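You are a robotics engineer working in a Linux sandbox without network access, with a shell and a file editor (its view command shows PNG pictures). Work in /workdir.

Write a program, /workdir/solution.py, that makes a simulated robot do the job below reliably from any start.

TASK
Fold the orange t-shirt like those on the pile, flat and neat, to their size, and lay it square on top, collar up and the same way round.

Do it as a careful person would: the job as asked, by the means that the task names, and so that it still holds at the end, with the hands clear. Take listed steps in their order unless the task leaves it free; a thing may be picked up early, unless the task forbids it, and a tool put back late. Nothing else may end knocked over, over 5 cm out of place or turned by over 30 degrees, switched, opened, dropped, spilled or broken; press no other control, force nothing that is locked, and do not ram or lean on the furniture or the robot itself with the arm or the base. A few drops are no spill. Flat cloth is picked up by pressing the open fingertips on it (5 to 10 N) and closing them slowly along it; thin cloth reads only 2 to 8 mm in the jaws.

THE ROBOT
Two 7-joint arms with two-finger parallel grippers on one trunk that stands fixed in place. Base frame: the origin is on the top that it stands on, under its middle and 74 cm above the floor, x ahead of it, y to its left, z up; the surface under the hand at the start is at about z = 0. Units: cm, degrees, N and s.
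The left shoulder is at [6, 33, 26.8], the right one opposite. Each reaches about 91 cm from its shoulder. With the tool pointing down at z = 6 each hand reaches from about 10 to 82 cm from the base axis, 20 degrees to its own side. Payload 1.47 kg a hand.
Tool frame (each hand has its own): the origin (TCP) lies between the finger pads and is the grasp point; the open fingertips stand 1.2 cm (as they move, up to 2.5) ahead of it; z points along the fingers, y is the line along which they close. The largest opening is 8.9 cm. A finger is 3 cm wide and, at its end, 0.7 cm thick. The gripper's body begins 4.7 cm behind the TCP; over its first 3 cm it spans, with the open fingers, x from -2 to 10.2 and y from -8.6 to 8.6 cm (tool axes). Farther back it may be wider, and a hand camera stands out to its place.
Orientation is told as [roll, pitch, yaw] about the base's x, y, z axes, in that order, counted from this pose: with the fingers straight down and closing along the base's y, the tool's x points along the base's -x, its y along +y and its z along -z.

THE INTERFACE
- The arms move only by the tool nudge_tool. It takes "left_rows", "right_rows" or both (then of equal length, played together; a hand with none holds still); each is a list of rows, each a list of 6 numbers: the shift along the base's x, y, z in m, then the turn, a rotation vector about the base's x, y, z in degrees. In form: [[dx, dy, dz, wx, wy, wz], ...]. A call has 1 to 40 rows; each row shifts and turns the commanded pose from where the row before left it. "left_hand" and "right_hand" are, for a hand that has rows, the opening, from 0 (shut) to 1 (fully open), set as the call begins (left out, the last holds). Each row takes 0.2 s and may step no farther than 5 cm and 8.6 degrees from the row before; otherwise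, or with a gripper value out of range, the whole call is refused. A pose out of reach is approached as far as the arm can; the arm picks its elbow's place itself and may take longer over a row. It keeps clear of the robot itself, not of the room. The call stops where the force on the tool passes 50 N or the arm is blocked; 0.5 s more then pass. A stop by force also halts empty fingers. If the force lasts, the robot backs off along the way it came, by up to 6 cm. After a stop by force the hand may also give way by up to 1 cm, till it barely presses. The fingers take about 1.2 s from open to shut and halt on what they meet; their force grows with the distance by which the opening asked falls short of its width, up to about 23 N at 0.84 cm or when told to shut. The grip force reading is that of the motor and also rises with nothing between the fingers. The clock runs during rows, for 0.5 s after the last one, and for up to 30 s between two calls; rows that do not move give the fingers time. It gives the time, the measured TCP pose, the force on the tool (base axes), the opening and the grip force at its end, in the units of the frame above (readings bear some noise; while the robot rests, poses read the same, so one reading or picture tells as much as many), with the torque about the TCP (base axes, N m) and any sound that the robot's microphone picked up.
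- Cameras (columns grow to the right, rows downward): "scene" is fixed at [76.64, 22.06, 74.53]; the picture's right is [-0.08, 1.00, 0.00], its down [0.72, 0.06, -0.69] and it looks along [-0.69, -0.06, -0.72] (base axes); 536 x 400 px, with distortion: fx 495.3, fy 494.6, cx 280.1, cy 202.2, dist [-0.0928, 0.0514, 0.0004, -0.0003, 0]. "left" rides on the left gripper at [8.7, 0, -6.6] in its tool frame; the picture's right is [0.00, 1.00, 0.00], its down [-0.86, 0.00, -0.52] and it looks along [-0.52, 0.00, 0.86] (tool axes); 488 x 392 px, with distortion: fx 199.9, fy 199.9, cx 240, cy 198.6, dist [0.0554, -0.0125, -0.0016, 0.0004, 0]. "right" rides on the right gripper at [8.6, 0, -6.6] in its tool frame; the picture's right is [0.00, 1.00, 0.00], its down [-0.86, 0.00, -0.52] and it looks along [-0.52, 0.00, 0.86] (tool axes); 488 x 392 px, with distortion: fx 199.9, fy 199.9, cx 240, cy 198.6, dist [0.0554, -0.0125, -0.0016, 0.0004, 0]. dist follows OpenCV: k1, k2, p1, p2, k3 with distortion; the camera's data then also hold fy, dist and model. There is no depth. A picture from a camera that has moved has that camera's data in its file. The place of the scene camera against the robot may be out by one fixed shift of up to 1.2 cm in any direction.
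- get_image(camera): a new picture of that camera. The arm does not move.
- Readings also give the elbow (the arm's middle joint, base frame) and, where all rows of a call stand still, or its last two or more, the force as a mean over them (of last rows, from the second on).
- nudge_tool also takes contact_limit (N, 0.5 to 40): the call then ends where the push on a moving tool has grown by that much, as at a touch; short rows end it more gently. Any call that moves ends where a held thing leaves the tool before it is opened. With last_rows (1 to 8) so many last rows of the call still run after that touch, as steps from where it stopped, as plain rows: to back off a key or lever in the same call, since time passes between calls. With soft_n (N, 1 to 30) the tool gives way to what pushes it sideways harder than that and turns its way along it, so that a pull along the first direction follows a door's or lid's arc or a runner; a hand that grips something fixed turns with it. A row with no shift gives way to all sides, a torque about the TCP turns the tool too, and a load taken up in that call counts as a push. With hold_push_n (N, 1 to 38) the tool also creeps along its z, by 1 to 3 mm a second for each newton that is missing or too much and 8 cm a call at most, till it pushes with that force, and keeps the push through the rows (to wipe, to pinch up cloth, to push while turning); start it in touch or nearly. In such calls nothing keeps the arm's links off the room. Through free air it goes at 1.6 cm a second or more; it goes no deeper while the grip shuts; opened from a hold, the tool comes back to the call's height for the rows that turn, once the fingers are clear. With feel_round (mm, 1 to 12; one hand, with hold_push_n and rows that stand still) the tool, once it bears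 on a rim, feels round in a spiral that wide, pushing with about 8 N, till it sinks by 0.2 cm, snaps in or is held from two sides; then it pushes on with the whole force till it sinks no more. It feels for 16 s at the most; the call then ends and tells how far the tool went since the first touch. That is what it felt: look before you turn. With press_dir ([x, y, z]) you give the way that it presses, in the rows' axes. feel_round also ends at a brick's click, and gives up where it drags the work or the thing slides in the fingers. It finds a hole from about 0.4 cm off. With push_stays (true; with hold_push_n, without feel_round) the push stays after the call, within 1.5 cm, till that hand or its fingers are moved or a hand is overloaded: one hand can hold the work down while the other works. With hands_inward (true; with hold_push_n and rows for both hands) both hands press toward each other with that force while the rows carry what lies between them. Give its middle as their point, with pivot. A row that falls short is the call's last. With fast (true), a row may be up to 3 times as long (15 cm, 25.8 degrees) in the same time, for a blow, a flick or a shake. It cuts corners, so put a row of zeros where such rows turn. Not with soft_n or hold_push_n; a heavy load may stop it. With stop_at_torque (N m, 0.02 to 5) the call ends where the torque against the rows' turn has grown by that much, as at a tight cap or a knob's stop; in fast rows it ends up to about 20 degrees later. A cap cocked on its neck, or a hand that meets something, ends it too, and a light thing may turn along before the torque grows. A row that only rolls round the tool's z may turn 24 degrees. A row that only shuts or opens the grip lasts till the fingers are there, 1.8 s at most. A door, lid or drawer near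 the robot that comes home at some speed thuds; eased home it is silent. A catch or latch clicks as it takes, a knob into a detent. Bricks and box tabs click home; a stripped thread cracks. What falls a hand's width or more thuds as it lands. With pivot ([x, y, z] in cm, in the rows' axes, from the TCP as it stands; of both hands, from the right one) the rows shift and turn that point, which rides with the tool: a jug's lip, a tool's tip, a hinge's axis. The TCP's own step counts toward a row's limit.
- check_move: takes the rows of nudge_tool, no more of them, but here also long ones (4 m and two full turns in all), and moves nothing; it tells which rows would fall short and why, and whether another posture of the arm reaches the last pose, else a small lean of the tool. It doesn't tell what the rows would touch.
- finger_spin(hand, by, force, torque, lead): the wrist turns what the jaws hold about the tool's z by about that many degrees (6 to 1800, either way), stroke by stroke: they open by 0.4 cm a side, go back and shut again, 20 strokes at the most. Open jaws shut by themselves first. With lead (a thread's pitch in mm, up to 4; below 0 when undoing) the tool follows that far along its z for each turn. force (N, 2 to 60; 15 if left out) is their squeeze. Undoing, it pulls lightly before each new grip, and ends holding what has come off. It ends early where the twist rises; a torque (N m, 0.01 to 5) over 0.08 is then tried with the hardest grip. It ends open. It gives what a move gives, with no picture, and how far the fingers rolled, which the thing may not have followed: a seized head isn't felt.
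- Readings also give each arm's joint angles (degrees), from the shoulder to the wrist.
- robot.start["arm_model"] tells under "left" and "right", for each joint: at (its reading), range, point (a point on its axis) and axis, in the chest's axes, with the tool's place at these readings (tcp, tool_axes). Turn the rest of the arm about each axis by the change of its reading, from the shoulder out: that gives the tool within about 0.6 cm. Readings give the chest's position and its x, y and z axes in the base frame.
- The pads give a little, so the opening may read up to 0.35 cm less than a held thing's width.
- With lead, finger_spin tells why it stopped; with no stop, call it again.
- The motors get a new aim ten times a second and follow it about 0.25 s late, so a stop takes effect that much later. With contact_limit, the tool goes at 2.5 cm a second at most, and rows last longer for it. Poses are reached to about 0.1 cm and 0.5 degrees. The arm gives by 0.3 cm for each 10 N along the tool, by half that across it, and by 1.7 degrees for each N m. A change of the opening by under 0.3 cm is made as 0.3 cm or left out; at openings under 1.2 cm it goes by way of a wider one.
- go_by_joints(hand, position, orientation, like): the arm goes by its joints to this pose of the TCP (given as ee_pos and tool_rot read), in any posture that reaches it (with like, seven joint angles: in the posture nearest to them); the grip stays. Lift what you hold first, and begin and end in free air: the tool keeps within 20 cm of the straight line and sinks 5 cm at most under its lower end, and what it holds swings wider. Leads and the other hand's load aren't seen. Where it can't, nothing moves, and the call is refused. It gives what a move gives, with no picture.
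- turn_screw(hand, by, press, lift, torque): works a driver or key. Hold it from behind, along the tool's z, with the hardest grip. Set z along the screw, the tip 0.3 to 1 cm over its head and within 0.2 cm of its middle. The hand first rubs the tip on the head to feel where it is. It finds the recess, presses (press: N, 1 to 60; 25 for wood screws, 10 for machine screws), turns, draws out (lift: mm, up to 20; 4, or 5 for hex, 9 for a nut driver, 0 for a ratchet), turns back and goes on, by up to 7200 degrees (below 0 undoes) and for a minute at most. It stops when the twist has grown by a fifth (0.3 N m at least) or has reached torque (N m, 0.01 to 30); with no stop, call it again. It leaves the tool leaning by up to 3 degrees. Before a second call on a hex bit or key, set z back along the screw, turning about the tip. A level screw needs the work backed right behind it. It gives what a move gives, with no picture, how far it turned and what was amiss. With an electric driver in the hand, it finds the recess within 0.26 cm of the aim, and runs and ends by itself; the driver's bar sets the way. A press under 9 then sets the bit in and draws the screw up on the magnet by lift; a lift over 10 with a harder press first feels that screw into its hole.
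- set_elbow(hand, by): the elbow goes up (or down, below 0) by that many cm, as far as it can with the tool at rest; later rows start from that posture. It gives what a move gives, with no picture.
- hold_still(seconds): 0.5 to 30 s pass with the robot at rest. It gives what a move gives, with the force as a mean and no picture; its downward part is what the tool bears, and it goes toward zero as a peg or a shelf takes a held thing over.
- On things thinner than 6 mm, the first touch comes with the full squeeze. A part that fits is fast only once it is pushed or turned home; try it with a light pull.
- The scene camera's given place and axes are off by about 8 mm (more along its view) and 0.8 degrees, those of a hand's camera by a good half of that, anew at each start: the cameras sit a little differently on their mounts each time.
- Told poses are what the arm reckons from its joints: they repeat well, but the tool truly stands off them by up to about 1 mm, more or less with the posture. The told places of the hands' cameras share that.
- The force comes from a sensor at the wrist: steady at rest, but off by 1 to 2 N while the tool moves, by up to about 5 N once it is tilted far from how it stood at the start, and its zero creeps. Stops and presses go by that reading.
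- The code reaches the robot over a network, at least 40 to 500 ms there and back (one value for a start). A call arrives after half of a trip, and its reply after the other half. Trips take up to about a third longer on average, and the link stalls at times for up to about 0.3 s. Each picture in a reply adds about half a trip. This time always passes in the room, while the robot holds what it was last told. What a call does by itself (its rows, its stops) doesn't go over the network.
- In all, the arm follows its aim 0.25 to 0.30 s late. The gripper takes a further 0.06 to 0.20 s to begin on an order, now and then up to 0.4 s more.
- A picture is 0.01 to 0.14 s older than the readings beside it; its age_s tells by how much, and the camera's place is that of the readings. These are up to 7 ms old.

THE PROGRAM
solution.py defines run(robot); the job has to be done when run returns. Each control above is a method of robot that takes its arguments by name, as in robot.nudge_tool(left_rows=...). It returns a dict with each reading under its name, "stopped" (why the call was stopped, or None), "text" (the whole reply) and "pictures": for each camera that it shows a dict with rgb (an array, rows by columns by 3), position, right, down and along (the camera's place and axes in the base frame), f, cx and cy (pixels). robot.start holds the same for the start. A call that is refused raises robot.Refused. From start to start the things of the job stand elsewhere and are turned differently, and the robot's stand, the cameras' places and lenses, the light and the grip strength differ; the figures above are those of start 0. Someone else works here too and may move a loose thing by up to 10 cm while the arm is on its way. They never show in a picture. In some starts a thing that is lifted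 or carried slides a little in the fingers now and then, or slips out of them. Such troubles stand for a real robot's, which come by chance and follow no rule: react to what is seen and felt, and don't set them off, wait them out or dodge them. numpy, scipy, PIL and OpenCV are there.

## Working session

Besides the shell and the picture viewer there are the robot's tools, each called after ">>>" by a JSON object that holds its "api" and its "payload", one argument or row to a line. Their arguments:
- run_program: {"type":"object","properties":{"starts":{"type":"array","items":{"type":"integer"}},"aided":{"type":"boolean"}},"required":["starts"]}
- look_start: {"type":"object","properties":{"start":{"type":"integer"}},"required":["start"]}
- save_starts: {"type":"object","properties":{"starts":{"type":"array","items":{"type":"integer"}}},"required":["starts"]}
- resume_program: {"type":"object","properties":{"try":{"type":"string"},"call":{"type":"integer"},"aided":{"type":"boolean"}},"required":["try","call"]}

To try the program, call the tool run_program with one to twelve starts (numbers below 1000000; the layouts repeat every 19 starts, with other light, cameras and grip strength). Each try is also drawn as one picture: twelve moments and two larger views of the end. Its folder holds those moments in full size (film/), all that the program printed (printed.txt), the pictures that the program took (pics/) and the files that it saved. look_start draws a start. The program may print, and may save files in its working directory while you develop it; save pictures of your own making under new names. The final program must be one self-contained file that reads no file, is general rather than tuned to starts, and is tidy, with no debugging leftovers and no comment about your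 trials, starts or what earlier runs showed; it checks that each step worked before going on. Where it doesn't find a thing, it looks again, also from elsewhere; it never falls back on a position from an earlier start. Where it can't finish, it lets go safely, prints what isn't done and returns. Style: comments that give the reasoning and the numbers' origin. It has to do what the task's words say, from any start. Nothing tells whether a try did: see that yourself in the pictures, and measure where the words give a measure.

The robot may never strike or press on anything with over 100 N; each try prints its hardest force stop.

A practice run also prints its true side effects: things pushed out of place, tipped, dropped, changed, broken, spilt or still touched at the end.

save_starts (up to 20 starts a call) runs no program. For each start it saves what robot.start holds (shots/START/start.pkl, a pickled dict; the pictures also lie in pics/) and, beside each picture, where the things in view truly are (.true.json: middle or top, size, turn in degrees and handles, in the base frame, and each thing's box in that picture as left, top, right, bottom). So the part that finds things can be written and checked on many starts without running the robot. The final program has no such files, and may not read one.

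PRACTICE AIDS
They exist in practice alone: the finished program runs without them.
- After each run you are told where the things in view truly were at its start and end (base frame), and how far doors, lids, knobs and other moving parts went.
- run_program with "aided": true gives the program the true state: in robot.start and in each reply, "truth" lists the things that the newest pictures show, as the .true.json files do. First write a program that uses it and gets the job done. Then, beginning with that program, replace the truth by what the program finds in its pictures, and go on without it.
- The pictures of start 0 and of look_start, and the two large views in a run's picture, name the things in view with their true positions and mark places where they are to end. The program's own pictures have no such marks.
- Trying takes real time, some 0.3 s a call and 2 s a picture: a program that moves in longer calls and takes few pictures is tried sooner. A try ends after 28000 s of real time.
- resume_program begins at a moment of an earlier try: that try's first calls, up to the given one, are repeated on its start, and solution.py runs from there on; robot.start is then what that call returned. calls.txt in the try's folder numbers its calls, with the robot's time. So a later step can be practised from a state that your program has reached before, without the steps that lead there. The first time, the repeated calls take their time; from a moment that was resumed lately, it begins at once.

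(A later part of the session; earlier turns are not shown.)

```bash
cd /workdir; cat > dev/pin.py <<'EOF'
# pin.py RUNNO... : the turn-over pinch (z, w, g) and what came of it
import sys,glob,re,ast
for run in sys.argv[1:]:
    for d in sorted(glob.glob(f'/workdir/runs/{run}_start*'),key=lambda s:int(s.split('start')[1])):
        L=open(d+'/log.txt').read().split('\n')
        idx=[i for i,l in enumerate(L) if l.startswith('PACKET top3')]
        if not idx: continue
        i=idx[0]; j=next((k for k in range(i,len(L)) if L[k].startswith('PINCH')),None)
        if j is None: continue
        out=[]
        for h,k in (('l',2),('r',1)):
            def f(l):
                m=re.search(r'(\[.*?\]) F (\[.*?\]) w (\S+) g (\S+)',l); return ast.literal_eval(m[1]),ast.literal_eval(m[2]),float(m[3]),float(m[4])
            a=f(L[j-k-6]); b=f(L[j-k])
            out.append(f"{h}: z {a[0][2]:.1f} Fz {a[1][2]:4.1f} -> z {b[0][2]:.1f} w {b[2]:.2f} g {b[3]:4.1f}")
        t=next((l for l in L[j:] if l.startswith('PACKET top4')),'')
        m=re.search(r'size (\S+) (\S+) fill (\S+) print (\[.*?\])',t)
        print(d.split('/')[-1].ljust(13),' | '.join(out),m.groups() if m else '')
EOF
python dev/pin.py 022 023 024
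```

```text
022_start1    l: z 0.7 Fz  6.3 -> z 0.7 w 0.64 g 28.2 | r: z 0.6 Fz  6.9 -> z 0.8 w 0.60 g 27.5 ('18.51', '20.76', '0.89', '[-1.87, 0.13]')
022_start3    l: z 0.7 Fz  7.2 -> z 0.9 w 0.73 g 24.6 | r: z 0.6 Fz  7.3 -> z 0.7 w 0.59 g 25.2 ('18.97', '21.47', '0.87', '[-1.15, -0.59]')
022_start5    l: z 0.7 Fz  7.3 -> z 1.0 w 0.54 g 27.4 | r: z 0.5 Fz  6.7 -> z 0.6 w 0.68 g 28.0 ('18.71', '21.52', '0.88', '[-0.54, -0.15]')
022_start6    l: z 0.7 Fz  6.9 -> z 0.8 w 0.57 g 27.2 | r: z 0.5 Fz  7.4 -> z 0.6 w 0.57 g 27.0 ('18.35', '21.42', '0.9', '[-1.42, -0.29]')
022_start7    l: z 0.6 Fz  9.0 -> z 0.7 w 0.59 g 27.6 | r: z 0.5 Fz  7.0 -> z 0.7 w 0.59 g 27.8 ('18.41', '20.83', '0.91', '[-1.38, -0.18]')
022_start9    l: z 0.7 Fz  6.8 -> z 0.7 w 0.44 g 28.0 | r: z 0.6 Fz  7.5 -> z 0.7 w 0.68 g 28.3 ('18.75', '22.04', '0.86', '[-0.94, -0.13]')
022_start12   l: z 0.7 Fz  6.5 -> z 0.7 w 0.47 g 28.2 | r: z 0.5 Fz  7.5 -> z 0.6 w 0.65 g 27.7 ('17.71', '20.66', '0.92', '[-1.37, -0.34]')
022_start13   l: z 0.6 Fz  7.7 -> z 0.7 w 0.56 g 28.1 | r: z 0.6 Fz  6.6 -> z 0.7 w 0.60 g 28.0 ('17.78', '21.0', '0.9', '[-0.75, -0.27]')
022_start15   l: z 0.7 Fz  7.5 -> z 0.8 w 0.60 g 27.8 | r: z 0.6 Fz  7.0 -> z 0.7 w 0.65 g 28.0 ('18.05', '20.92', '0.9', '[-0.75, -0.73]')
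022_start16   l: z 0.7 Fz  6.8 -> z 0.8 w 0.73 g 27.0 | r: z 0.6 Fz  6.9 -> z 0.9 w 0.64 g 26.8 ('18.63', '21.02', '0.89', '[-1.38, -0.57]')
022_start18   l: z 0.6 Fz  7.0 -> z 0.7 w 0.71 g 28.0 | r: z 0.6 Fz  8.1 -> z 0.7 w 0.64 g 27.8 ('18.71', '20.35', '0.87', '[-1.58, -0.58]')
023_start114  l: z 0.8 Fz  5.7 -> z 0.9 w 0.55 g 28.0 | r: z 0.7 Fz  6.5 -> z 0.7 w 0.64 g 27.7 ('19.19', '21.08', '0.89', '[1.16, 0.2]')
023_start116  l: z 0.8 Fz  7.5 -> z 0.9 w 0.67 g 27.9 | r: z 0.7 Fz  8.0 -> z 0.7 w 0.45 g 27.7 ('21.55', '24.49', '0.67', '[-4.53, 2.22]')
023_start118  l: z 0.7 Fz  7.3 -> z 0.8 w 0.62 g 27.7 | r: z 0.6 Fz  7.0 -> z 0.7 w 0.66 g 28.1 ('18.81', '20.84', '0.9', '[1.08, 0.22]')
023_start120  l: z 0.8 Fz  7.1 -> z 0.9 w 0.42 g 28.0 | r: z 0.7 Fz  6.8 -> z 0.8 w 0.65 g 28.6 ('19.21', '20.87', '0.87', '[1.5, 0.56]')
023_start122  l: z 0.7 Fz  7.9 -> z 0.8 w 0.70 g 26.9 | r: z 0.6 Fz  7.6 -> z 0.9 w 0.59 g 26.7 ('19.58', '21.06', '0.91', '[0.26, 0.69]')
023_start123  l: z 0.7 Fz  8.4 -> z 0.8 w 0.68 g 27.8 | r: z 0.6 Fz  7.2 -> z 0.8 w 0.56 g 27.7 ('19.3', '21.34', '0.92', '[1.22, 0.44]')
023_start124  l: z 0.8 Fz  7.7 -> z 1.0 w 0.56 g 20.3 | r: z 0.6 Fz  6.9 -> z 0.9 w 0.68 g 20.0 ('19.24', '21.13', '0.91', '[1.22, 0.55]')
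023_start125  l: z 0.8 Fz  7.1 -> z 0.9 w 0.65 g 27.8 | r: z 0.6 Fz  7.4 -> z 0.8 w 0.68 g 28.3 ('19.51', '20.42', '0.89', '[1.45, 0.11]')
023_start127  l: z 0.7 Fz  7.6 -> z 0.8 w 0.28 g 22.1 | r: z 0.6 Fz  6.1 -> z 0.8 w 0.72 g 22.1 ('19.24', '20.81', '0.92', '[0.47, 0.27]')
023_start128  l: z 0.8 Fz  6.9 -> z 0.9 w 0.55 g 20.8 | r: z 0.6 Fz  7.2 -> z 0.9 w 0.53 g 20.6 ('18.89', '20.84', '0.91', '[1.09, 0.44]')
023_start131  l: z 0.7 Fz  7.8 -> z 0.8 w 0.60 g 22.6 | r: z 0.7 Fz  7.0 -> z 0.9 w 0.57 g 23.3 ('19.41', '20.94', '0.91', '[0.43, 0.31]')
023_start132  l: z 0.7 Fz  7.8 -> z 0.7 w 0.31 g 27.9 | r: z 0.6 Fz  7.6 -> z 0.8 w 0.54 g 27.9 ('18.94', '21.26', '0.9', '[1.32, 0.35]')
024_start134  l: z 0.7 Fz  8.3 -> z 0.9 w 0.60 g 27.6 | r: z 0.5 Fz  7.0 -> z 0.6 w 0.67 g 28.3 ('19.04', '20.88', '0.9', '[1.45, 0.73]')
024_start135  l: z 0.8 Fz  7.4 -> z 1.1 w 0.63 g 28.1 | r: z 0.6 Fz  7.6 -> z 0.7 w 0.63 g 27.9 ('19.24', '20.62', '0.89', '[1.04, 0.44]')
024_start138  l: z 0.8 Fz  7.7 -> z 0.9 w 0.60 g 27.1 | r: z 0.6 Fz  6.7 -> z 0.8 w 0.60 g 28.0 ('19.49', '21.04', '0.88', '[1.27, 0.9]')
024_start141  l: z 0.8 Fz  7.6 -> z 0.9 w 0.76 g 23.2 | r: z 0.6 Fz  6.7 -> z 0.9 w 0.72 g 22.5 ('19.13', '20.7', '0.88', '[1.75, 0.94]')
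024_start142  l: z 0.6 Fz  9.1 -> z 0.8 w 0.81 g 28.1 | r: z 0.6 Fz  7.5 -> z 0.7 w 0.64 g 14.4 ('19.83', '22.72', '0.79', '[0.6, 1.26]')
024_start143  l: z 0.8 Fz  6.0 -> z 0.8 w 0.40 g  6.2 | r: z 0.7 Fz  6.5 -> z 0.7 w 0.44 g 20.5 ('19.77', '23.87', '0.82', '[-3.39, 1.1]')
024_start144  l: z 0.7 Fz  7.5 -> z 0.8 w 0.72 g 27.8 | r: z 0.6 Fz  6.4 -> z 0.7 w 0.64 g 27.8 ('18.64', '20.95', '0.9', '[1.61, 0.54]')
024_start145  l: z 0.8 Fz  6.8 -> z 0.8 w 0.27 g  4.9 | r: z 0.5 Fz  6.5 -> z 0.6 w 0.57 g 28.3 ('25.11', '23.13', '0.8', '[0.78, -4.32]')
024_start146  l: z 0.7 Fz  7.1 -> z 0.7 w 0.39 g 16.0 | r: z 0.6 Fz  7.1 -> z 0.6 w 0.36 g 25.9 ('20.56', '23.11', '0.82', '[-4.78, 1.15]')
024_start147  l: z 0.8 Fz  7.0 -> z 0.9 w 0.72 g 27.4 | r: z 0.5 Fz  6.4 -> z 0.5 w 0.65 g 27.6 ('18.28', '19.62', '0.87', '[2.47, 0.72]')
024_start149  l: z 0.7 Fz  7.4 -> z 0.8 w 0.66 g 22.7 | r: z 0.7 Fz  7.3 -> z 0.7 w 0.39 g  6.6 ('26.5', '24.0', '0.79', '[0.59, 2.14]')
024_start151  l: z 0.7 Fz  7.0 -> z 0.8 w 0.59 g 28.3 | r: z 0.6 Fz  6.3 -> z 0.7 w 0.55 g 27.9 ('19.38', '21.87', '0.88', '[0.48, -0.19]')
```

```bash
cd /workdir; cat dev/h.py; cat dev/tp.py; cat dev/g.py; cat dev/dur.py; ls runs/024_start143 runs/024_start143/film
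```

```text
# h.py RUNNO : the packet's axis against the left hand's during the drag
import sys,glob,pickle,numpy as np,re,ast
def U(a): return np.array([np.cos(np.radians(a)),np.sin(np.radians(a))])
for d in sorted(glob.glob(f'/workdir/runs/{sys.argv[1]}_start*'),key=lambda s:int(s.split('start')[1])):
    L=open(d+'/log.txt').read().split('\n'); hand=None; out=[]; on=False
    for l in L:
        if 'elbow' in l or 'top5' in l: on=True
        m=re.match(r'\s+l (\[.*?\])',l)
        if m: hand=ast.literal_eval(m.group(1))
        m=re.match(r'\[(\d+)\] pic \w+ (\w+)',l)
        if m and on and m.group(2) in sys.argv[2:]:
            T=pickle.load(open(f'{d}/p{int(m.group(1)):03d}_{m.group(2)}.pkl','rb'))['truth'] or []
            S=[t for t in T if t['name']=='orange t-shirt']
            if not S: continue
            t=S[0]; u,v=U(hand[3]+90),U(hand[3]); q=lambda c:((np.array(c[:2])-hand[:2])@u,(np.array(c[:2])-hand[:2])@v)
            hem=np.mean(t['own_corners'][:2],0)
            out.append('%s n(%4.1f %4.1f) h(%4.1f %4.1f) c(%4.1f %4.1f)'%(m.group(2),*q(t['neck']),*q(hem),*q(t['centre'])))
    print(d.split('start')[1].rjust(3),' | '.join(out))
import sys, glob, os, pickle; sys.path.insert(0,'/workdir/dev')
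from vis import *
# tp.py out cols u0,u1,v0,v1,z,res files...
out=sys.argv[1]; cols=int(sys.argv[2]); ims=[]
for f in sys.argv[3:]:
    if ',' in f and not os.path.exists(f): box=None if f=='raw,' else [float(x) for x in f.split(',')]; continue
    p=pickle.load(open(f,'rb'))
    im=p['rgb'][:,:,::-1].copy() if box is None else ortho(p,p['o'],p['u'],box[0:2],box[2:4],z=box[4],res=box[5])
    cv2.putText(im,f.split('/')[-2][:12]+' '+os.path.basename(f)[1:-4],(20,26),0,0.45,(0,255,0),1); ims.append(im)
h=max(i.shape[0] for i in ims); w=max(i.shape[1] for i in ims)
ims=[cv2.copyMakeBorder(i,0,h-i.shape[0],0,w-i.shape[1],0) for i in ims]
while len(ims)%cols: ims.append(np.zeros_like(ims[0]))
cv2.imwrite(out,np.vstack([np.hstack(ims[i:i+cols]) for i in range(0,len(ims),cols)]))
# g.py RUNNO tags... : true places of the packet in the frame of the pile's top shirt
import sys,glob,pickle,numpy as np,re
def U(a): return np.array([np.cos(np.radians(a)),np.sin(np.radians(a))])
for d in sorted(glob.glob(f'/workdir/runs/{sys.argv[1]}_start*'),key=lambda s:int(s.split('start')[1])):
    m=re.findall(r'PILE (\[.*?\]) (\S+) ',open(d+'/log.txt').read())
    if not m: continue
    ang=float(m[-1][1])+90
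    for tag in sys.argv[2:]:
        for f in sorted(glob.glob(f'{d}/p*_{tag}.pkl')):
            T=pickle.load(open(f,'rb'))['truth'] or []
            P=[t for t in T if t['name'].startswith('folded')]; S=[t for t in T if t['name']=='orange t-shirt']
            if not P or not S: continue
            P=max(P,key=lambda t:t['centre'][2]); t=S[0]
            a=P['yaw']+90; a=ang+(a-ang+45)%90-45; u,v=U(a),U(a-90); o=np.array(P['centre'][:2])
            L=lambda c:'(%5.1f %5.1f)'%((np.array(c[:2])-o)@u,(np.array(c[:2])-o)@v)
            C=sorted(t['corners'],key=lambda c:(-np.sign((np.array(c[:2])-np.array(t['centre'][:2]))@u),(np.array(c[:2])-o)@v))
            print(d.split('start')[1].rjust(4),tag.ljust(5),'a%4.0f'%a,'c',L(t['centre']),'neck',L(t['neck']),'hem',*[L(c) for c in t['own_corners'][:2]],'cor',*[L(c) for c in C],'top %.1f'%t['top_z'])
import sys,glob,re
for d in sorted(glob.glob(f'/workdir/runs/{sys.argv[1]}_start*')):
    L=re.findall(r'\[(\d+)\] t=(\S+) real=(\d+) (.*)',open(d+'/log.txt').read())
    D=sorted([(int(b[2])-int(a[2]),int(b[0]),round(float(b[1])-float(a[1]),1)) for a,b in zip(L,L[1:])])[::-1][:5]
    print(d.split('start')[1],D,L[-1][2] if L else '')
runs/024_start143:
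calls.txt
film
film.png
log.txt
p003_first.pkl
p005_cal.pkl
p007_cal.pkl
p009_cal.pkl
p011_cal.pkl
p013_cal.pkl
p015_cal.pkl
p017_pile.pkl
p019_pile.pkl
p021_pile.pkl
p024_top0.pkl
p028_hover.pkl
p029_hover.pkl
p040_top0.pkl
p042_top1.pkl
p046_hover.pkl
p047_hover.pkl
p058_top1.pkl
p060_top2.pkl
p064_hover.pkl
p065_hover.pkl
p077_top2.pkl
p079_top3.pkl
p083_hover.pkl
p084_hover.pkl
p098_top4.pkl
p103_pile2.pkl
p105_pile2.pkl
p107_pile2.pkl
p108_ref.pkl
p110_top5.pkl
p113_hover.pkl
p121_wayL.pkl
p123_edge.pkl
p124_edgeL.pkl
p126_riseL.pkl
p128_mid.pkl
p129_midL.pkl
p131_laidL.pkl
p138_pile2.pkl
p140_pile2.pkl
p142_pile2.pkl
p144_end.pkl
p146_side.pkl
pics
printed.txt
solution.py

runs/024_start143/film:
00_0s.png
01_21s.png
02_39s.png
03_53s.png
04_72s.png
05_89s.png
06_109s.png
07_128s.png
08_155s.png
09_172s.png
10_203s.png
11_239s.png
```

```bash
cd /workdir; cat > dev/pin2.py <<'EOF'
# pin2.py RUNNO... : all pinches: duration of the shutting call, w and g
import sys,glob,re,ast
for run in sys.argv[1:]:
    for d in sorted(glob.glob(f'/workdir/runs/{run}_start*'),key=lambda s:int(s.split('start')[1])):
        L=open(d+'/log.txt').read().split('\n'); out=[]
        for j,l in enumerate(L):
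            if not l.startswith('PINCH'): continue
            n=len(ast.literal_eval(l[6:]))
            t=[float(re.search(r't=(\S+)',L[j-(n+1)*k])[1]) for k in (3,2)]
            out.append('%.1fs '%(t[1]-t[0])+','.join('%.2f/%2.0f'%tuple(map(float,re.search(r'w (\S+) g (\S+)',L[j-n+k]).groups())) for k in range(n)))
        print(d.split('/')[-1].ljust(13),' | '.join(out))
EOF
python dev/pin2.py 022 023 024; diff <(grep -v '# DEV' runs/023_start114/solution.py) <(grep -v '# DEV' runs/024_start143/solution.py) | head -150
```

```text
022_start1    5.9s 0.40/ 8,0.36/28 | 5.8s 0.40/28,0.32/10 | 1.9s 0.32/28,0.36/28 | 1.9s 0.64/28,0.60/28 | 1.7s 0.40/27
022_start3    5.9s 0.36/ 3,0.36/25 | 5.9s 0.53/ 4,0.26/25 | 1.8s 0.36/25,0.33/25 | 2.0s 0.73/25,0.59/25 | 2.0s 0.36/25
022_start5    2.9s 0.41/28,0.41/28 | 2.5s 0.44/28,0.24/26 | 2.3s 0.37/29,0.27/28 | 1.8s 0.54/27,0.68/28 | 2.1s 0.37/28
022_start6    6.1s 0.32/ 6,0.36/27 | 6.0s 0.32/ 4,0.27/ 6 | 2.0s 0.36/27,0.27/27 | 2.2s 0.57/27,0.57/27 | 2.1s 0.40/27
022_start7    2.1s 0.45/18,0.38/28 | 2.3s 0.45/28,0.24/28 | 2.1s 0.32/28,0.49/28 | 2.1s 0.59/28,0.59/28 | 1.9s 0.38/28
022_start8    
022_start9    1.9s 0.24/28,0.35/28 | 1.7s 0.44/28,0.35/28 | 1.9s 0.33/28,0.33/29 | 1.8s 0.44/28,0.68/28 | 2.5s 0.40/28
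022_start12   6.0s 0.33/13,0.25/28 | 6.0s 0.28/28,0.33/ 5 | 2.0s 0.28/27,0.40/28 | 2.0s 0.47/28,0.65/28 | 2.8s 0.40/28
022_start13   2.2s 0.24/28,0.36/28 | 5.8s 0.32/ 8,0.36/28 | 1.6s 0.36/28,0.40/28 | 1.8s 0.56/28,0.60/28 | 2.4s 0.44/29
022_start15   2.5s 0.31/28,0.36/28 | 6.0s 0.39/ 8,0.31/27 | 1.7s 0.36/28,0.29/28 | 2.0s 0.60/28,0.65/28 | 2.0s 0.36/28
022_start16   1.7s 0.33/27,0.35/27 | 1.7s 0.40/27,0.35/27 | 1.7s 0.33/27,0.29/26 | 1.9s 0.73/27,0.64/27 | 1.9s 0.48/27
022_start18   1.7s 0.41/27,0.36/28 | 5.9s 0.56/ 5,0.48/ 8 | 1.7s 0.32/28,0.41/28 | 1.7s 0.71/28,0.64/28 | 5.9s 0.64/ 7
023_start114  2.3s 0.40/28,0.24/28 | 2.6s 0.40/28,0.40/28 | 5.8s 0.53/ 6,0.44/28 | 1.9s 0.55/28,0.64/28 | 1.8s 0.40/28
023_start116  6.0s 0.35/28,0.48/ 6 | 6.0s 0.48/ 6,0.35/27 | 2.4s 0.32/28,0.45/28 | 2.5s 0.67/28,0.45/28
023_start118  1.9s 0.23/28,0.23/28 | 5.9s 0.51/ 6,0.35/ 8 | 1.9s 0.27/28,0.35/28 | 1.9s 0.62/28,0.66/28 | 2.5s 0.35/27
023_start120  1.8s 0.30/27,0.34/27 | 6.2s 0.61/ 3,0.27/ 7 | 2.1s 0.42/28,0.34/28 | 2.1s 0.42/28,0.65/29 | 2.7s 0.42/28
023_start122  6.1s 0.51/ 4,0.35/27 | 6.1s 0.23/27,0.27/ 8 | 1.9s 0.35/27,0.31/27 | 2.1s 0.70/27,0.59/27 | 2.1s 0.39/28
023_start123  1.7s 0.24/28,0.36/28 | 5.9s 0.28/ 6,0.28/12 | 1.7s 0.28/28,0.32/28 | 1.9s 0.68/28,0.56/28 | 2.5s 0.44/28
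023_start124  2.4s 0.44/20,0.40/20 | 5.9s 0.48/12,0.28/ 5 | 1.7s 0.32/20,0.52/20 | 1.9s 0.56/20,0.68/20 | 2.7s 0.72/14
023_start125  5.8s 0.53/ 4,0.36/28 | 2.4s 0.41/28,0.41/17 | 1.6s 0.32/28,0.41/28 | 1.6s 0.65/28,0.68/28 | 1.7s 0.41/28
023_start127  1.8s 0.24/22,0.40/22 | 5.9s 0.32/ 4,0.24/22 | 1.8s 0.36/22,0.28/21 | 2.0s 0.28/22,0.72/22 | 6.0s 0.68/11
023_start128  2.4s 0.32/21,0.39/21 | 5.8s 0.53/ 5,0.37/ 7 | 1.6s 0.39/21,0.37/21 | 1.8s 0.55/21,0.53/21 | 1.6s 0.53/21
023_start131  1.8s 0.23/23,0.23/23 | 2.7s 0.47/16,0.39/23 | 1.7s 0.36/23,0.44/23 | 1.9s 0.60/23,0.57/23 | 1.8s 0.39/23
023_start132  6.0s 0.31/ 7,0.37/28 | 5.9s 0.41/28,0.31/14 | 1.7s 0.37/28,0.37/28 | 2.0s 0.31/28,0.54/28 | 2.0s 0.51/27
024_start134  2.7s 0.31/28,0.36/28 | 2.3s 0.24/28,0.29/28 | 2.3s 0.31/28,0.41/28 | 2.1s 0.60/28,0.67/28 | 3.0s 0.36/28
024_start135  2.3s 0.22/28,0.37/28 | 6.1s 0.22/28,0.22/12 | 1.9s 0.33/28,0.33/28 | 2.1s 0.63/28,0.63/28 | 1.8s 0.41/28
024_start138  2.2s 0.44/28,0.40/27 | 5.9s 0.28/11,0.24/28 | 1.8s 0.36/28,0.32/28 | 2.1s 0.60/27,0.60/28 | 2.4s 0.40/28
024_start141  2.4s 0.44/23,0.40/23 | 5.9s 0.44/23,0.32/ 5 | 1.6s 0.36/23,0.36/23 | 1.7s 0.76/23,0.72/22 | 2.7s 0.36/23
024_start142  2.6s 0.44/28,0.37/28 | 5.9s 0.23/ 9,0.37/27 | 5.9s 0.39/28,0.39/10 | 5.9s 0.81/28,0.64/14 | 2.3s 0.55/17
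024_start143  5.9s 0.32/ 5,0.40/20 | 2.0s 0.44/20,0.40/20 | 1.8s 0.36/20,0.44/20 | 5.8s 0.40/ 6,0.44/20 | 2.0s 0.52/14
024_start144  2.4s 0.48/19,0.40/28 | 6.0s 0.40/28,0.29/ 6 | 2.3s 0.32/28,0.32/28 | 2.0s 0.72/28,0.64/28 | 2.1s 0.45/28
024_start145  2.6s 0.36/28,0.36/28 | 5.8s 0.51/ 6,0.36/28 | 1.9s 0.36/28,0.45/28 | 5.9s 0.27/ 5,0.57/28
024_start146  1.8s 0.25/26,0.39/26 | 6.0s 0.36/26,0.28/ 8 | 1.8s 0.28/26,0.31/26 | 2.8s 0.39/16,0.36/26 | 2.0s 0.48/26
024_start147  2.3s 0.34/28,0.34/28 | 1.9s 0.30/28,0.23/28 | 1.9s 0.30/28,0.30/28 | 1.9s 0.72/27,0.65/28 | 2.9s 0.42/27
024_start149  5.9s 0.39/ 5,0.23/23 | 5.9s 0.43/22,0.39/ 7 | 1.9s 0.35/23,0.35/23 | 6.0s 0.66/23,0.39/ 7
024_start151  1.8s 0.33/28,0.22/28 | 5.8s 0.22/28,0.30/12 | 2.0s 0.33/27,0.33/28 | 1.8s 0.59/28,0.55/28 | 1.8s 0.41/28
30c30
< AXLE = 11.5                         # behind a towing hand, the middle of what lies on the table
---
> AXLE = 10.0                         # behind a towing hand, the middle of what lies on the table
149a150,151
>         """Tells whether the call was carried out. A refused one may have been broken off on its
>         way, so the hands' poses are then read anew."""
151c153
<             reply = control(**arguments)
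---
>             reply, carried_out = control(**arguments), True
153c155,156
<             raise Trouble(f"a move was refused ({refusal})") from refusal
---
>             print(f"A move was refused: {refusal}.")
>             reply, carried_out = self.robot.hold_still(seconds=0.5), False
156a160
>         return carried_out
158,161c162,171
<     def _play(self, tracks, opening, **options):
<         """Plays equally long lists of poses, one pose a row, in calls of up to 40 rows."""
<         for first in range(0, len(next(iter(tracks.values()))), 40):
<             arguments, goal = dict(options), dict(self.at)
---
>     def progress(self, ways):
>         """The index of those poses, on equally long ways, that the hands are nearest to."""
>         return np.argmin(sum(np.linalg.norm(np.array(way) - self.at[hand], axis=1)
>                              for hand, way in ways.items()))
> 
>     def _nudge(self, tracks, opening, options):
>         """One call with a pose a row. If it is broken off, the rest is sent again."""
>         goal = {**self.at, **{hand: track[-1] for hand, track in tracks.items()}}
>         for _ in range(TRIES):
>             arguments = dict(options)
163,164c173
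<                 part = track[first:first + 40]
<                 stations, goal[hand] = [tcp_of(p) for p in [self.at[hand]] + part], part[-1]
---
>                 stations = [tcp_of(p) for p in [self.at[hand]] + track]
170,175c179,189
<             self._call(self.robot.nudge_tool, arguments, goal)
<             # Poses are met to 0.1 cm; only a pressing hand may be higher or lower.
<             axes = 2 if "hold_push_n" in options else 3
<             for hand in tracks:
<                 if np.linalg.norm((self.at[hand] - goal[hand])[:axes]) > 1.5:
<                     raise Trouble(f"the {hand} hand fell short of its aim")
---
>             if self._call(self.robot.nudge_tool, arguments, goal):
>                 break
>             done = self.progress(tracks)
>             tracks = {hand: track[done:] for hand, track in tracks.items()}
>         else:
>             raise Trouble("a move was refused again and again")
>         # Poses are met to 0.1 cm; only a pressing hand may be higher or lower.
>         axes = 2 if "hold_push_n" in options else 3
>         for hand in tracks:
>             if np.linalg.norm((self.at[hand] - goal[hand])[:axes]) > 1.5:
>                 raise Trouble(f"the {hand} hand fell short of its aim")
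194c208,212
<         self._play({hand: track[1:] for hand, track in tracks.items()}, opening)
---
>         # A call takes 40 rows. Cloth is carried in shorter ones, as long ones may be broken off.
>         rows, most = len(tracks[next(iter(ways))]) - 1, 12 if any(map(self.holds, ways)) else 40
>         for part in np.array_split(np.arange(1, rows + 1), np.ceil(rows / most)):
>             self._nudge({hand: [track[i] for i in part] for hand, track in tracks.items()},
>                         opening, {})
197c215
<         self._play({hand: [self.at[hand]] * rows for hand in hands}, opening, **options)
---
>         self._nudge({hand: [self.at[hand]] * rows for hand in hands}, opening, options)
204,207c222,226
<         self._call(self.robot.go_by_joints, dict(
<             hand="left", position=place.tolist(),
<             orientation=turn.as_euler("xyz", degrees=True).tolist(),
<             like=[-arm, 0, 0, 116, 0, 62, p[3] - arm + 180]), dict(self.at))
---
>         arguments = dict(hand="left", position=place.tolist(),
>                          orientation=turn.as_euler("xyz", degrees=True).tolist(),
>                          like=[-arm, 0, 0, 116, 0, 62, p[3] - arm + 180])
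>         if not self._call(self.robot.go_by_joints, arguments, dict(self.at)):
>             raise Trouble("the left elbow could not be brought back")
485c504
<     return pose(axle + AXLE * unit(course), z, course - 270 + twist)
---
>     return pose(axle + V.get('d', AXLE) * unit(course), z, course - 270 + twist)
491c510
<     axle = grip[:2] - AXLE * unit(course)
---
>     axle = grip[:2] - V.get('d', AXLE) * unit(course)
494c513
<     spare = np.linalg.norm(axle - pile.origin) - V.get('r1', ROUND)
---
>     spare = np.linalg.norm(axle - pile.origin) - ROUND
497c516
<         ahead = pile.origin + (V.get('r1', ROUND) + spare * (1 - t) ** 2) * unit(first + (last - first) * t)
---
>         ahead = pile.origin + (ROUND + spare * (1 - t) ** 2) * unit(first + (last - first) * t)
538c557,558
<             except (Trouble, ValueError) as trouble:    # the latter: too odd an outline to measure
---
>             # An outline that is too odd to be measured raises ValueError.
>             except (Trouble, ValueError, self.robot.Refused) as trouble:
674,677c694,695
<             gaps = sum(np.linalg.norm(np.array(way)[:, :3] - self.arms.at[hand][:3], axis=1)
<                        for hand, way in ways.items())
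<             done = np.argmin(gaps)
<             rest = slice(done, None, 1 if done >= no_return * len(gaps) else -1)
---
>             done, count = self.arms.progress(ways), len(next(iter(ways.values())))
>             rest = slice(done, None, 1 if done >= no_return * count else -1)
697c715
<         with contextlib.suppress(Trouble):
---
>         with contextlib.suppress(Trouble, self.robot.Refused):
706c724
<         with contextlib.suppress(Trouble):
---
>         with contextlib.suppress(Trouble, self.robot.Refused):
708c726
<         with contextlib.suppress(Trouble):
---
>         with contextlib.suppress(Trouble, self.robot.Refused):
755c773
<             line = side * (self.crease() + V.get('drag' + hand[0], {"left": 2.3, "right": 0.9}[hand]))
---
>             line = side * (self.crease() + V.get('drag' + hand[0], {"left": 2.15, "right": 0.9}[hand]))
891,894c909,911
<         # The hand keeps low, so that the packet stays flat, and rises at the end to see all of it.
<         way = way_round(pile.frame, grip)
<         heights = [V.get('zt', 5)] * (len(way) - 2) + [max(6.5, V.get('zt', 5)), 8]
<         self.tow([at_height(grip, 2.5)] + [towing_pose(*w, z) for w, z in zip(way, heights)], 2.5)
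---
>         # The hand keeps low, so that the packet stays flat.
>         way, low = way_round(pile.frame, grip), V.get('zt', 5)
>         self.tow([at_height(grip, 2.5)] + [towing_pose(*w, low) for w in way], 2.5)
897c914
<         # It swings round to face the pile, with the fold's drooping corners above the top.
---
>         # It swings round to face the pile.
900,901c917,918
<         swing = [towing_pose(axle, course + (last - course) * t,
<                              np.interp(t, [0, 0.5], [8, pile.top + V.get('zp', 6)]), twist * t)
---
>         swing = [towing_pose(centre + R * unit(course + (last - course) * t + 90), course + (last - course) * t,
>                              np.interp(t, [0.4, 0.8], [low, V.get('zp', low)]), twist * t)
911,912c928,929
<         end = V.get('end', 1.4) - pile.length / 2
<         stations = [(pile.length / 2 - 2, zc), (0, zc), (end + 3.4, 4.5), (end, V.get('ze', 2.2))]
---
>         end = V.get('end', 1.3) - pile.length / 2
```

```bash
cd /workdir; cat dev/resume.py; cat dev/mk.sh; sed -n 25,40p runs/024_start143/calls.txt | cut -c1-220; grep -n -B12 -m1 PINCH runs/024_start143/log.txt | cut -c1-200; cat runs/024_start143/printed.txt | head
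```

```text
# resume.py RUNDIR : prints a dev snippet that restores the job's state from that run's log
import sys,re,ast
t=open(sys.argv[1]+'/log.txt').read()
m=ast.literal_eval(re.search(r'mounts (\[.*?\])',t).group(1))
p=re.findall(r'PILE (\[.*?\]) (\S+) size (\S+) (\S+) top (\S+)',t)[-1]
s=re.findall(r'SHIRT \S+ (\[.*?\]) (\S+) len (\S+)',t)
print(f'''
class NS: pass
def restore(j):
    j.mounts.update(left=np.array({m[:6]}),right=np.array({m[6:]}))
    j.pile=NS(); j.pile.frame=Frame({p[0]},{p[1]}+90); j.pile.width={p[2]}; j.pile.length={p[3]}; j.pile_top={p[4]}
    j.shirt=NS(); j.shirt.frame=Frame({s[-1][0]},{s[-1][1]}); j.shirt.length={s[-1][2]}; j.F0=Frame({s[0][0]},{s[0][1]})
    for h in HANDS:
        q=j.robot.start[h+'_joint angles']; p=j.arms.at[h]
        p[3]=nearest_turn(p[3],heading(p[:2]-SHOULDER[h])-180+q[6]*(1 if h=='left' else -1))
''')
#!/bin/bash
cd /workdir; cat src/a_head.py src/b_arms.py src/c_eyes.py src/d_job.py src/z_dbg.py "$@" > solution.py; python -m py_compile solution.py; date
25 42.0 s nudge_tool
26 47.5 s nudge_tool
27 48.9 s nudge_tool
28 49.0 s get_image
29 49.2 s get_image
30 50.9 s nudge_tool
31 53.0 s nudge_tool
32 58.9 s nudge_tool
33 59.7 s nudge_tool
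34 61.8 s nudge_tool
35 64.6 s nudge_tool
36 66.2 s nudge_tool
37 67.7 s nudge_tool
38 71.7 s nudge_tool
39 73.9 s nudge_tool
40 74.0 s get_image
59-[30] t=50.9 real=91 {'left_rows': 1, 'right_rows': 1} 
60-     l [41.5, 36.9, 0.9, -245.0, -0.1, 0.0] F [-0.2, 0.0, 0.1] w 2.84 g 0.1 q [-17, 2, 11, 152, -1, 25, -70]
61-     r [56.6, 14.3, 0.9, -220.2, -0.2, 0.3] F [0.1, 0.6, 0.8] w 2.84 g 0.0 q [35, 59, 14, 58, -13, 62, 89]
62-[31] t=53.0 real=124 {'hold_push_n': 6, 'left_rows': 5, 'right_rows': 5} 
63-     l [41.6, 37.0, 0.2, -244.9, -0.1, -0.5] F [-2.1, -0.6, 7.6] w 2.76 g 2.1 q [-18, 4, 11, 152, 0, 23, -71]
64-     r [56.7, 14.4, 0.2, -220.2, -0.2, 0.1] F [-1.1, -1.1, 6.3] w 2.92 g 1.2 q [35, 60, 14, 58, -13, 62, 89]
65-[32] t=58.9 real=245 {'hold_push_n': 6, 'left_rows': 2, 'left_hand': 0.0, 'right_rows': 2, 'right_hand': 0.0} 
66-     l [41.6, 37.0, 0.2, -244.9, 0.5, -0.2] F [-2.0, 0.6, 7.1] w 0.32 g 5.3 q [-17, 4, 11, 152, -1, 23, -70]
67-     r [56.8, 14.4, 0.2, -220.3, 0.1, 0.2] F [-0.9, -1.4, 6.9] w 0.4 g 19.9 q [35, 60, 14, 58, -13, 62, 89]
68-[33] t=59.7 real=258 {'left_rows': 1, 'right_rows': 1} 
69-     l [41.6, 37.0, 0.2, -244.9, 0.5, -0.2] F [-1.5, 0.6, 6.9] w 0.32 g 5.4 q [-17, 4, 11, 152, -1, 23, -70]
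70-     r [56.8, 14.4, 0.2, -220.3, 0.1, 0.2] F [-0.8, -1.4, 6.9] w 0.4 g 19.5 q [35, 60, 14, 58, -13, 62, 89]
71:PINCH [0.32, 0.4]
The shirt lies folded on the pile.
```

```bash
cd /workdir; cat > solution.py <<'EOF'
def run(robot):
    Z=[0,0,0,0,0,0]
    def show(t,d): print(t,d['time_s'],d['left_ee_pos'],d['left_width'],d['left_grasp_force'],d['right_width'],d['right_grasp_force'],d['left_force'],d['stopped'])
    show('start',robot.start); print(robot.start['text'])
    show('again',robot.nudge_tool(left_rows=[Z],left_hand=0.0))
    show('again2',robot.nudge_tool(left_rows=[Z,Z,Z],left_hand=0.0))
    show('lift',robot.nudge_tool(left_rows=[[0,0,0.005,0,0,0]],left_hand=0.0))
    show('0.01',robot.nudge_tool(left_rows=[Z],left_hand=0.01))
    show('0',robot.nudge_tool(left_rows=[Z],left_hand=0.0))
EOF
```

```text
(no output)
```

>>> {"api": "resume_program", "payload": {
  "try": "024_start143",
  "call": 32
}}

```text
start 143: the program ran to its end; ended at 73 s after 5 calls; force stops 0; side effects: od tee is still touched; picture: runs/025_start143/film.png
truly, at the start (base frame, cm): orange t-shirt middle [33.6, 15.4, 0.2], its own corners (two of the hem, then the upper outer ends) [[59.0, 13.8, 0.2], [39.5, -9.3, 0.3], [11.0, 4.3, 0.3], [40.7, 39.6, 0.3]], the middle of its top edge [19.8, 27.0, 0.2], 100% lying open; folded orange t-shirt middle [63.7, 42.5, 5.1], turned 26.0 degrees; folded orange t-shirt middle [63.8, 43.0, 3.0], turned 27.0 degrees
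truly, at the end (base frame, cm): orange t-shirt middle [34.6, 16.0, 0.2], its own corners (two of the hem, then the upper outer ends) [[58.5, 13.1, 0.1], [40.8, -8.6, 0.3], [12.1, 4.9, 0.2], [40.8, 39.5, 0.9]], the middle of its top edge [21.0, 27.5, 0.2], 100% lying open; folded orange t-shirt middle [63.6, 42.1, 1.0], turned 25.0 degrees; folded orange t-shirt middle [63.8, 43.0, 3.0], turned 27.0 degrees; folded orange t-shirt middle [63.7, 42.5, 5.1], turned 26.0 degrees
start 58.9 [41.57, 36.97, 2.74] 0.32 5.2 0.4 20.6 [-2.0, 0.6, 7.1] None
time_s: 58.9
left_ee_pos: [41.57, 36.97, 2.74]
left_tool_rot: [-0.4, 0.4, 115.1]
left_force: [-2.0, 0.6, 7.1]
left_mean force: [-1.56, 0.49, 6.58]
left_torque: [-0.04, 0.02, 0.0]
left_width: 0.32
left_grasp_force: 5.2
left_joint angles: [-17.9, 4.1, 11.1, 152.6, -1.3, 23.0, -70.5]
left_elbow: [13.21, 34.29, 55.72]
right_ee_pos: [56.77, 14.4, 2.7]
right_tool_rot: [-0.2, -0.1, 139.7]
right_force: [-0.9, -1.4, 6.9]
right_mean force: [-0.75, -1.27, 6.14]
right_torque: [-0.07, 0.09, -0.01]
right_width: 0.4
right_grasp_force: 20.6
right_joint angles: [35.4, 60.8, 14.0, 58.4, -13.7, 62.0, 89.1]
right_elbow: [28.11, -15.71, 36.61]
left joints allow a turn about the tool's z of: [110.0, -250.0]
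right joints allow a turn about the tool's z of: [100.0, -280.0]
chest position: [0.02, 0.0, 26.81]
chest axes: [[1.0, 0.0, 0.0002], [0.0, 1.0, 0.0001], [-0.0002, -0.0001, 1.0]]
again 59.7 [41.57, 36.97, 2.74] 0.32 6.4 0.4 19.7 [-1.9, 0.6, 7.2] None
again2 60.9 [41.57, 36.97, 2.74] 0.32 5.5 0.4 19.5 [-1.7, 0.5, 7.1] None
lift 61.8 [41.55, 36.97, 2.95] 0.28 5.6 0.4 20.2 [-0.2, -0.2, 0.1] None
0.01 67.4 [41.56, 36.97, 2.95] 0.28 4.8 0.4 20.5 [-0.3, -0.1, 0.0] None
0 73.0 [41.56, 36.97, 2.95] 0.28 5.0 0.4 19.7 [-0.3, 0.0, 0.4] None
```

```bash
cd /workdir; python dev/tp.py tmp/a.png 5 -16,16,-16,16,7.5,0.11 runs/024_start*/*_end.pkl; python dev/g.py 024 end; python dev/h.py 024 hover wayL edgeL riseL laidL; python dev/dur.py 024
```

```text
 134 end   a 114 c ( -0.1   0.2) neck ( 10.0   0.1) hem (  8.1  -3.7) (  8.5   4.7) cor (  9.7  -8.4) (  8.6   9.2) ( -7.0  -5.3) ( -9.0   7.6) top 10.2
 135 end   a 137 c ( -0.1   1.1) neck (  9.2   0.7) hem (  8.6  -2.5) (  8.6   6.0) cor (  9.7  -6.7) (  7.7  10.0) ( -8.1  -3.8) ( -9.1   8.0) top 10.5
 138 end   a 114 c (  0.7   1.3) neck ( 10.3   2.3) hem (  9.8  -2.3) (  8.4   9.4) cor ( 11.4  -5.9) (  7.2  11.5) ( -6.9  -3.9) ( -8.6   7.9) top 10.3
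 141 end   a 128 c (  1.3  -0.2) neck ( 11.2  -2.4) hem (  9.9  -4.6) ( 10.4   3.6) cor (  9.0 -10.4) ( 10.3   7.8) ( -7.0  -3.4) ( -7.2   7.7) top 10.4
 142 end   a  57 c (  0.1   0.8) neck ( -2.5 -10.1) hem ( -3.5  -6.4) (  4.7  -6.0) cor (  6.6 -10.8) (  7.6   9.1) ( -9.9  -8.2) ( -6.2   8.3) top 10.0
 143 end   a -63 c ( -2.2  -0.1) neck (-12.2   0.5) hem ( -8.4   5.0) ( -3.5  -5.8) cor (  9.1  -7.1) (  4.6   7.1) (-12.1  -9.5) (-12.8   9.4) top 10.3
 144 end   a 108 c ( -1.1   0.7) neck (  9.0   1.4) hem (  8.0  -2.1) (  7.5   5.9) cor (  8.8  -7.2) (  7.9   9.8) ( -7.8  -6.8) (-10.4   8.1) top 10.2
 146 end   a -13 c ( -3.4   0.7) neck (-13.5   2.4) hem ( -6.4   1.6) ( -2.9  -8.9) cor (  5.4  -7.3) (  8.5   3.4) (-14.9  -6.6) (-12.6  10.7) top 10.2
 147 end   a 146 c ( -1.1   0.2) neck (  8.2  -0.3) hem (  9.6  -3.5) (  9.3   4.2) cor (  9.0  -8.6) (  9.1   8.8) ( -9.2  -7.5) ( -9.3   8.2) top 9.2
 151 end   a 129 c (  0.2   0.5) neck ( 10.5  -0.4) hem (  8.0  -5.5) (  8.4   3.6) cor (  9.4  -8.5) (  9.6   9.1) ( -7.9  -3.9) ( -8.2   7.6) top 10.3
134 hover n(18.2 -0.2) h(15.8  0.3) c( 7.5 -0.4) | wayL n(17.6  0.7) h(15.4  0.9) c( 7.0  0.1) | edgeL n(13.9 -3.8) h(12.2 -2.3) c( 4.8  0.2) | riseL n(14.9 -0.9) h(12.6 -0.2) c( 5.3  0.3) | laidL n(17.5  2.6) h(15.8  2.7) c( 7.4  1.4)
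135 hover n(18.2 -0.3) h(16.0  0.6) c( 7.8 -0.3) | wayL n(16.5  1.2) h(15.0  1.6) c( 6.5  0.4) | edgeL n(14.1 -0.9) h(12.7  0.0) c( 5.5  1.1) | laidL n(16.8  1.5) h(16.2  2.6) c( 7.5  1.5)
138 hover n(18.4 -0.3) h(15.8  1.3) c( 7.6 -0.5) | wayL n(16.7  1.3) h(14.9  2.2) c( 6.6  0.1) | edgeL n(14.5 -1.6) h(12.5  0.1) c( 5.5  0.8) | laidL n(17.2  1.5) h(16.4  3.2) c( 7.7  1.3)
141 hover n(18.1 -1.4) h(16.5  0.1) c( 7.6 -0.5) | wayL n(17.1 -0.5) h(15.5  0.9) c( 6.7  0.1) | edgeL n(12.1 -3.7) h(11.7 -1.3) c( 4.3  1.4) | riseL n(14.3 -2.2) h(13.0  0.1) c( 5.3  1.1) | laidL n(18.0  0.6) h(16.8  2.4) c( 7.8  1.4)
142 hover n(18.9 -2.6) h(14.1  1.0) c( 7.7 -0.4) | wayL n(16.8 -2.9) h(12.3  0.8) c( 5.8 -0.4) | edgeL n(11.4 -6.8) h( 9.5 -0.6) c( 4.0  0.2) | riseL n(13.6 -4.5) h( 9.4  0.6) c( 4.2  0.1) | laidL n(18.1 -0.8) h(13.9  1.9) c( 6.9  0.7)
143 hover n(18.9 -0.9) h(12.1  1.0) c( 9.6 -0.6) | wayL n(22.0  1.3) h(10.9  2.5) c( 8.6  0.5) | edgeL n(18.1 -6.7) h( 8.2  0.6) c( 6.3 -1.2) | riseL n(19.2 -2.0) h( 7.1  1.0) c( 6.4 -0.3) | laidL n(19.0  2.8) h(13.1  2.8) c( 9.3  1.8)
144 hover n(18.5 -0.9) h(16.2  0.6) c( 7.8 -0.4) | wayL n(15.7  0.3) h(13.8  1.4) c( 5.6  0.2) | edgeL n(12.8 -1.9) h(11.5  0.3) c( 4.3  1.6) | riseL n(14.0 -0.1) h(12.0  1.6) c( 4.7  1.3) | laidL n(17.1  2.7) h(15.7  3.2) c( 7.1  1.2)
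145 
146 hover n(17.4 -0.8) h( 9.0 -1.0) c(10.4 -0.6) | wayL n(23.8  0.8) h( 7.1  0.9) c( 9.3  0.3) | edgeL n(15.8 -9.2) h( 0.9  3.6) c( 5.9 -0.1) | riseL n(19.2 -7.3) h( 1.4  1.4) c( 6.9 -0.6) | laidL n(21.5  1.7) h(11.5  6.0) c(11.1  1.5)
147 hover n(16.6 -0.8) h(12.3  0.7) c( 6.9 -0.2) | wayL n(15.9  1.0) h(16.1  2.0) c( 6.5  0.4) | edgeL n(15.0 -2.5) h(15.3 -1.4) c( 5.7 -0.7) | riseL n(12.6  0.3) h(13.0  1.4) c( 4.2  0.4) | laidL n(16.2  2.0) h(17.3  2.9) c( 6.9  1.0)
149 
151 hover n(19.3  0.4) h(15.7 -0.6) c( 8.1  0.1) | wayL n(16.8 -0.2) h(13.4 -1.0) c( 6.1  0.1) | edgeL n(12.8 -3.5) h( 9.1 -1.8) c( 4.4  1.3) | riseL n(14.3 -2.6) h(10.2 -1.6) c( 5.0  0.9) | laidL n(17.9 -0.4) h(15.8 -0.7) c( 7.7  0.7)
134 [(140, 92, 4.0), (92, 89, 3.3), (90, 91, 3.3), (88, 116, 3.0), (85, 90, 3.3)] 2084
135 [(206, 91, 3.1), (188, 92, 3.0), (118, 90, 3.9), (96, 50, 6.1), (65, 32, 2.3)] 2094
138 [(137, 89, 3.0), (100, 35, 2.8), (92, 34, 2.2), (83, 50, 5.9), (79, 119, 3.5)] 1997
141 [(95, 50, 5.9), (83, 34, 2.9), (82, 116, 2.7), (78, 118, 3.0), (77, 122, 3.4)] 1969
142 [(126, 87, 5.9), (106, 90, 3.1), (104, 34, 2.9), (96, 89, 3.0), (89, 91, 3.0)] 2056
143 [(180, 91, 2.9), (177, 90, 3.0), (165, 87, 5.8), (139, 92, 2.8), (121, 32, 5.9)] 2135
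144 [(117, 50, 6.0), (99, 34, 2.7), (90, 118, 3.8), (84, 92, 2.7), (74, 91, 3.0)] 2040
145 [(129, 87, 5.9), (87, 50, 5.8), (82, 32, 2.6), (60, 92, 3.0), (58, 89, 3.7)] 1309
146 [(85, 54, 6.0), (82, 93, 3.2), (77, 125, 3.5), (72, 122, 2.7), (67, 94, 3.0)] 1918
147 [(200, 92, 2.9), (133, 90, 3.0), (110, 91, 2.9), (103, 116, 2.9), (91, 89, 3.0)] 2035
149 [(154, 87, 6.0), (153, 92, 3.0), (128, 90, 3.1), (105, 91, 3.1), (100, 32, 5.9)] 1599
151 [(96, 122, 3.1), (72, 130, 2.4), (72, 127, 2.3), (72, 50, 5.8), (71, 120, 2.6)] 1675
```

View /workdir/tmp/a.png

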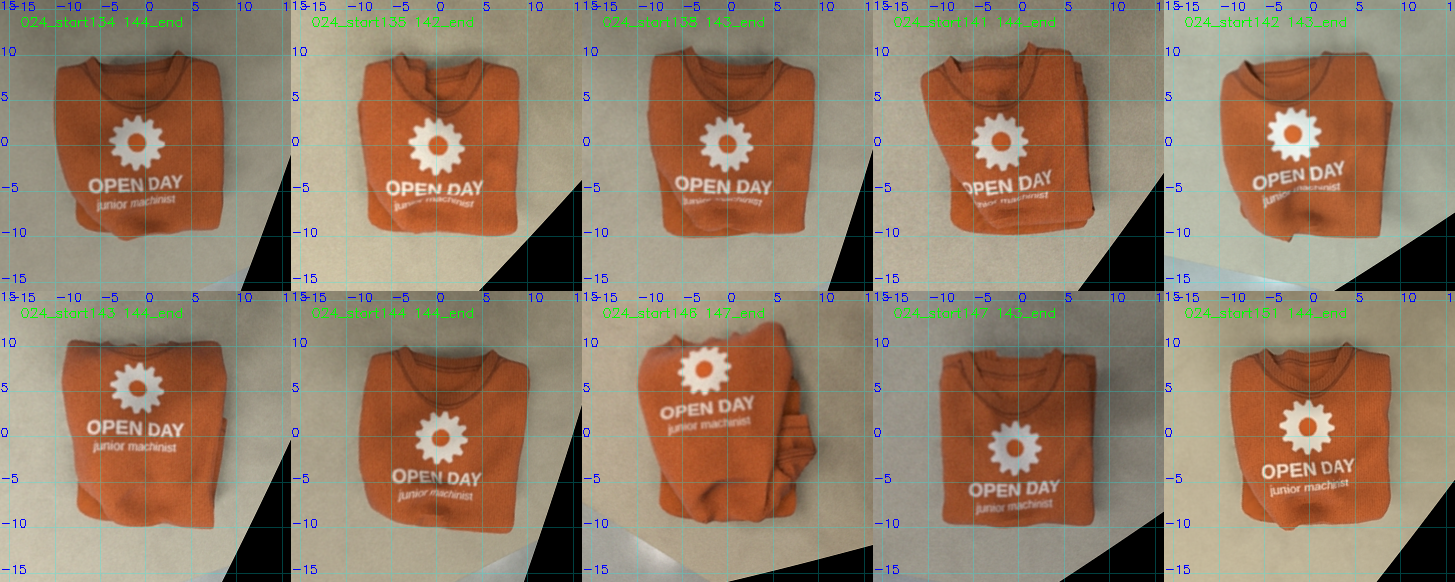

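```bash
cd /workdir; python dev/tp.py tmp/a.png 7 -13,13,-13,13,7.5,0.11 runs/022_start*/*_end.pkl runs/023_start*/*_end.pkl; grep -h VAR runs/022_start*/log.txt runs/023_start*/log.txt | head -30; grep -n -A48 'def lay_on_pile' runs/022_start1/solution.py
```

```text
(no output)
```

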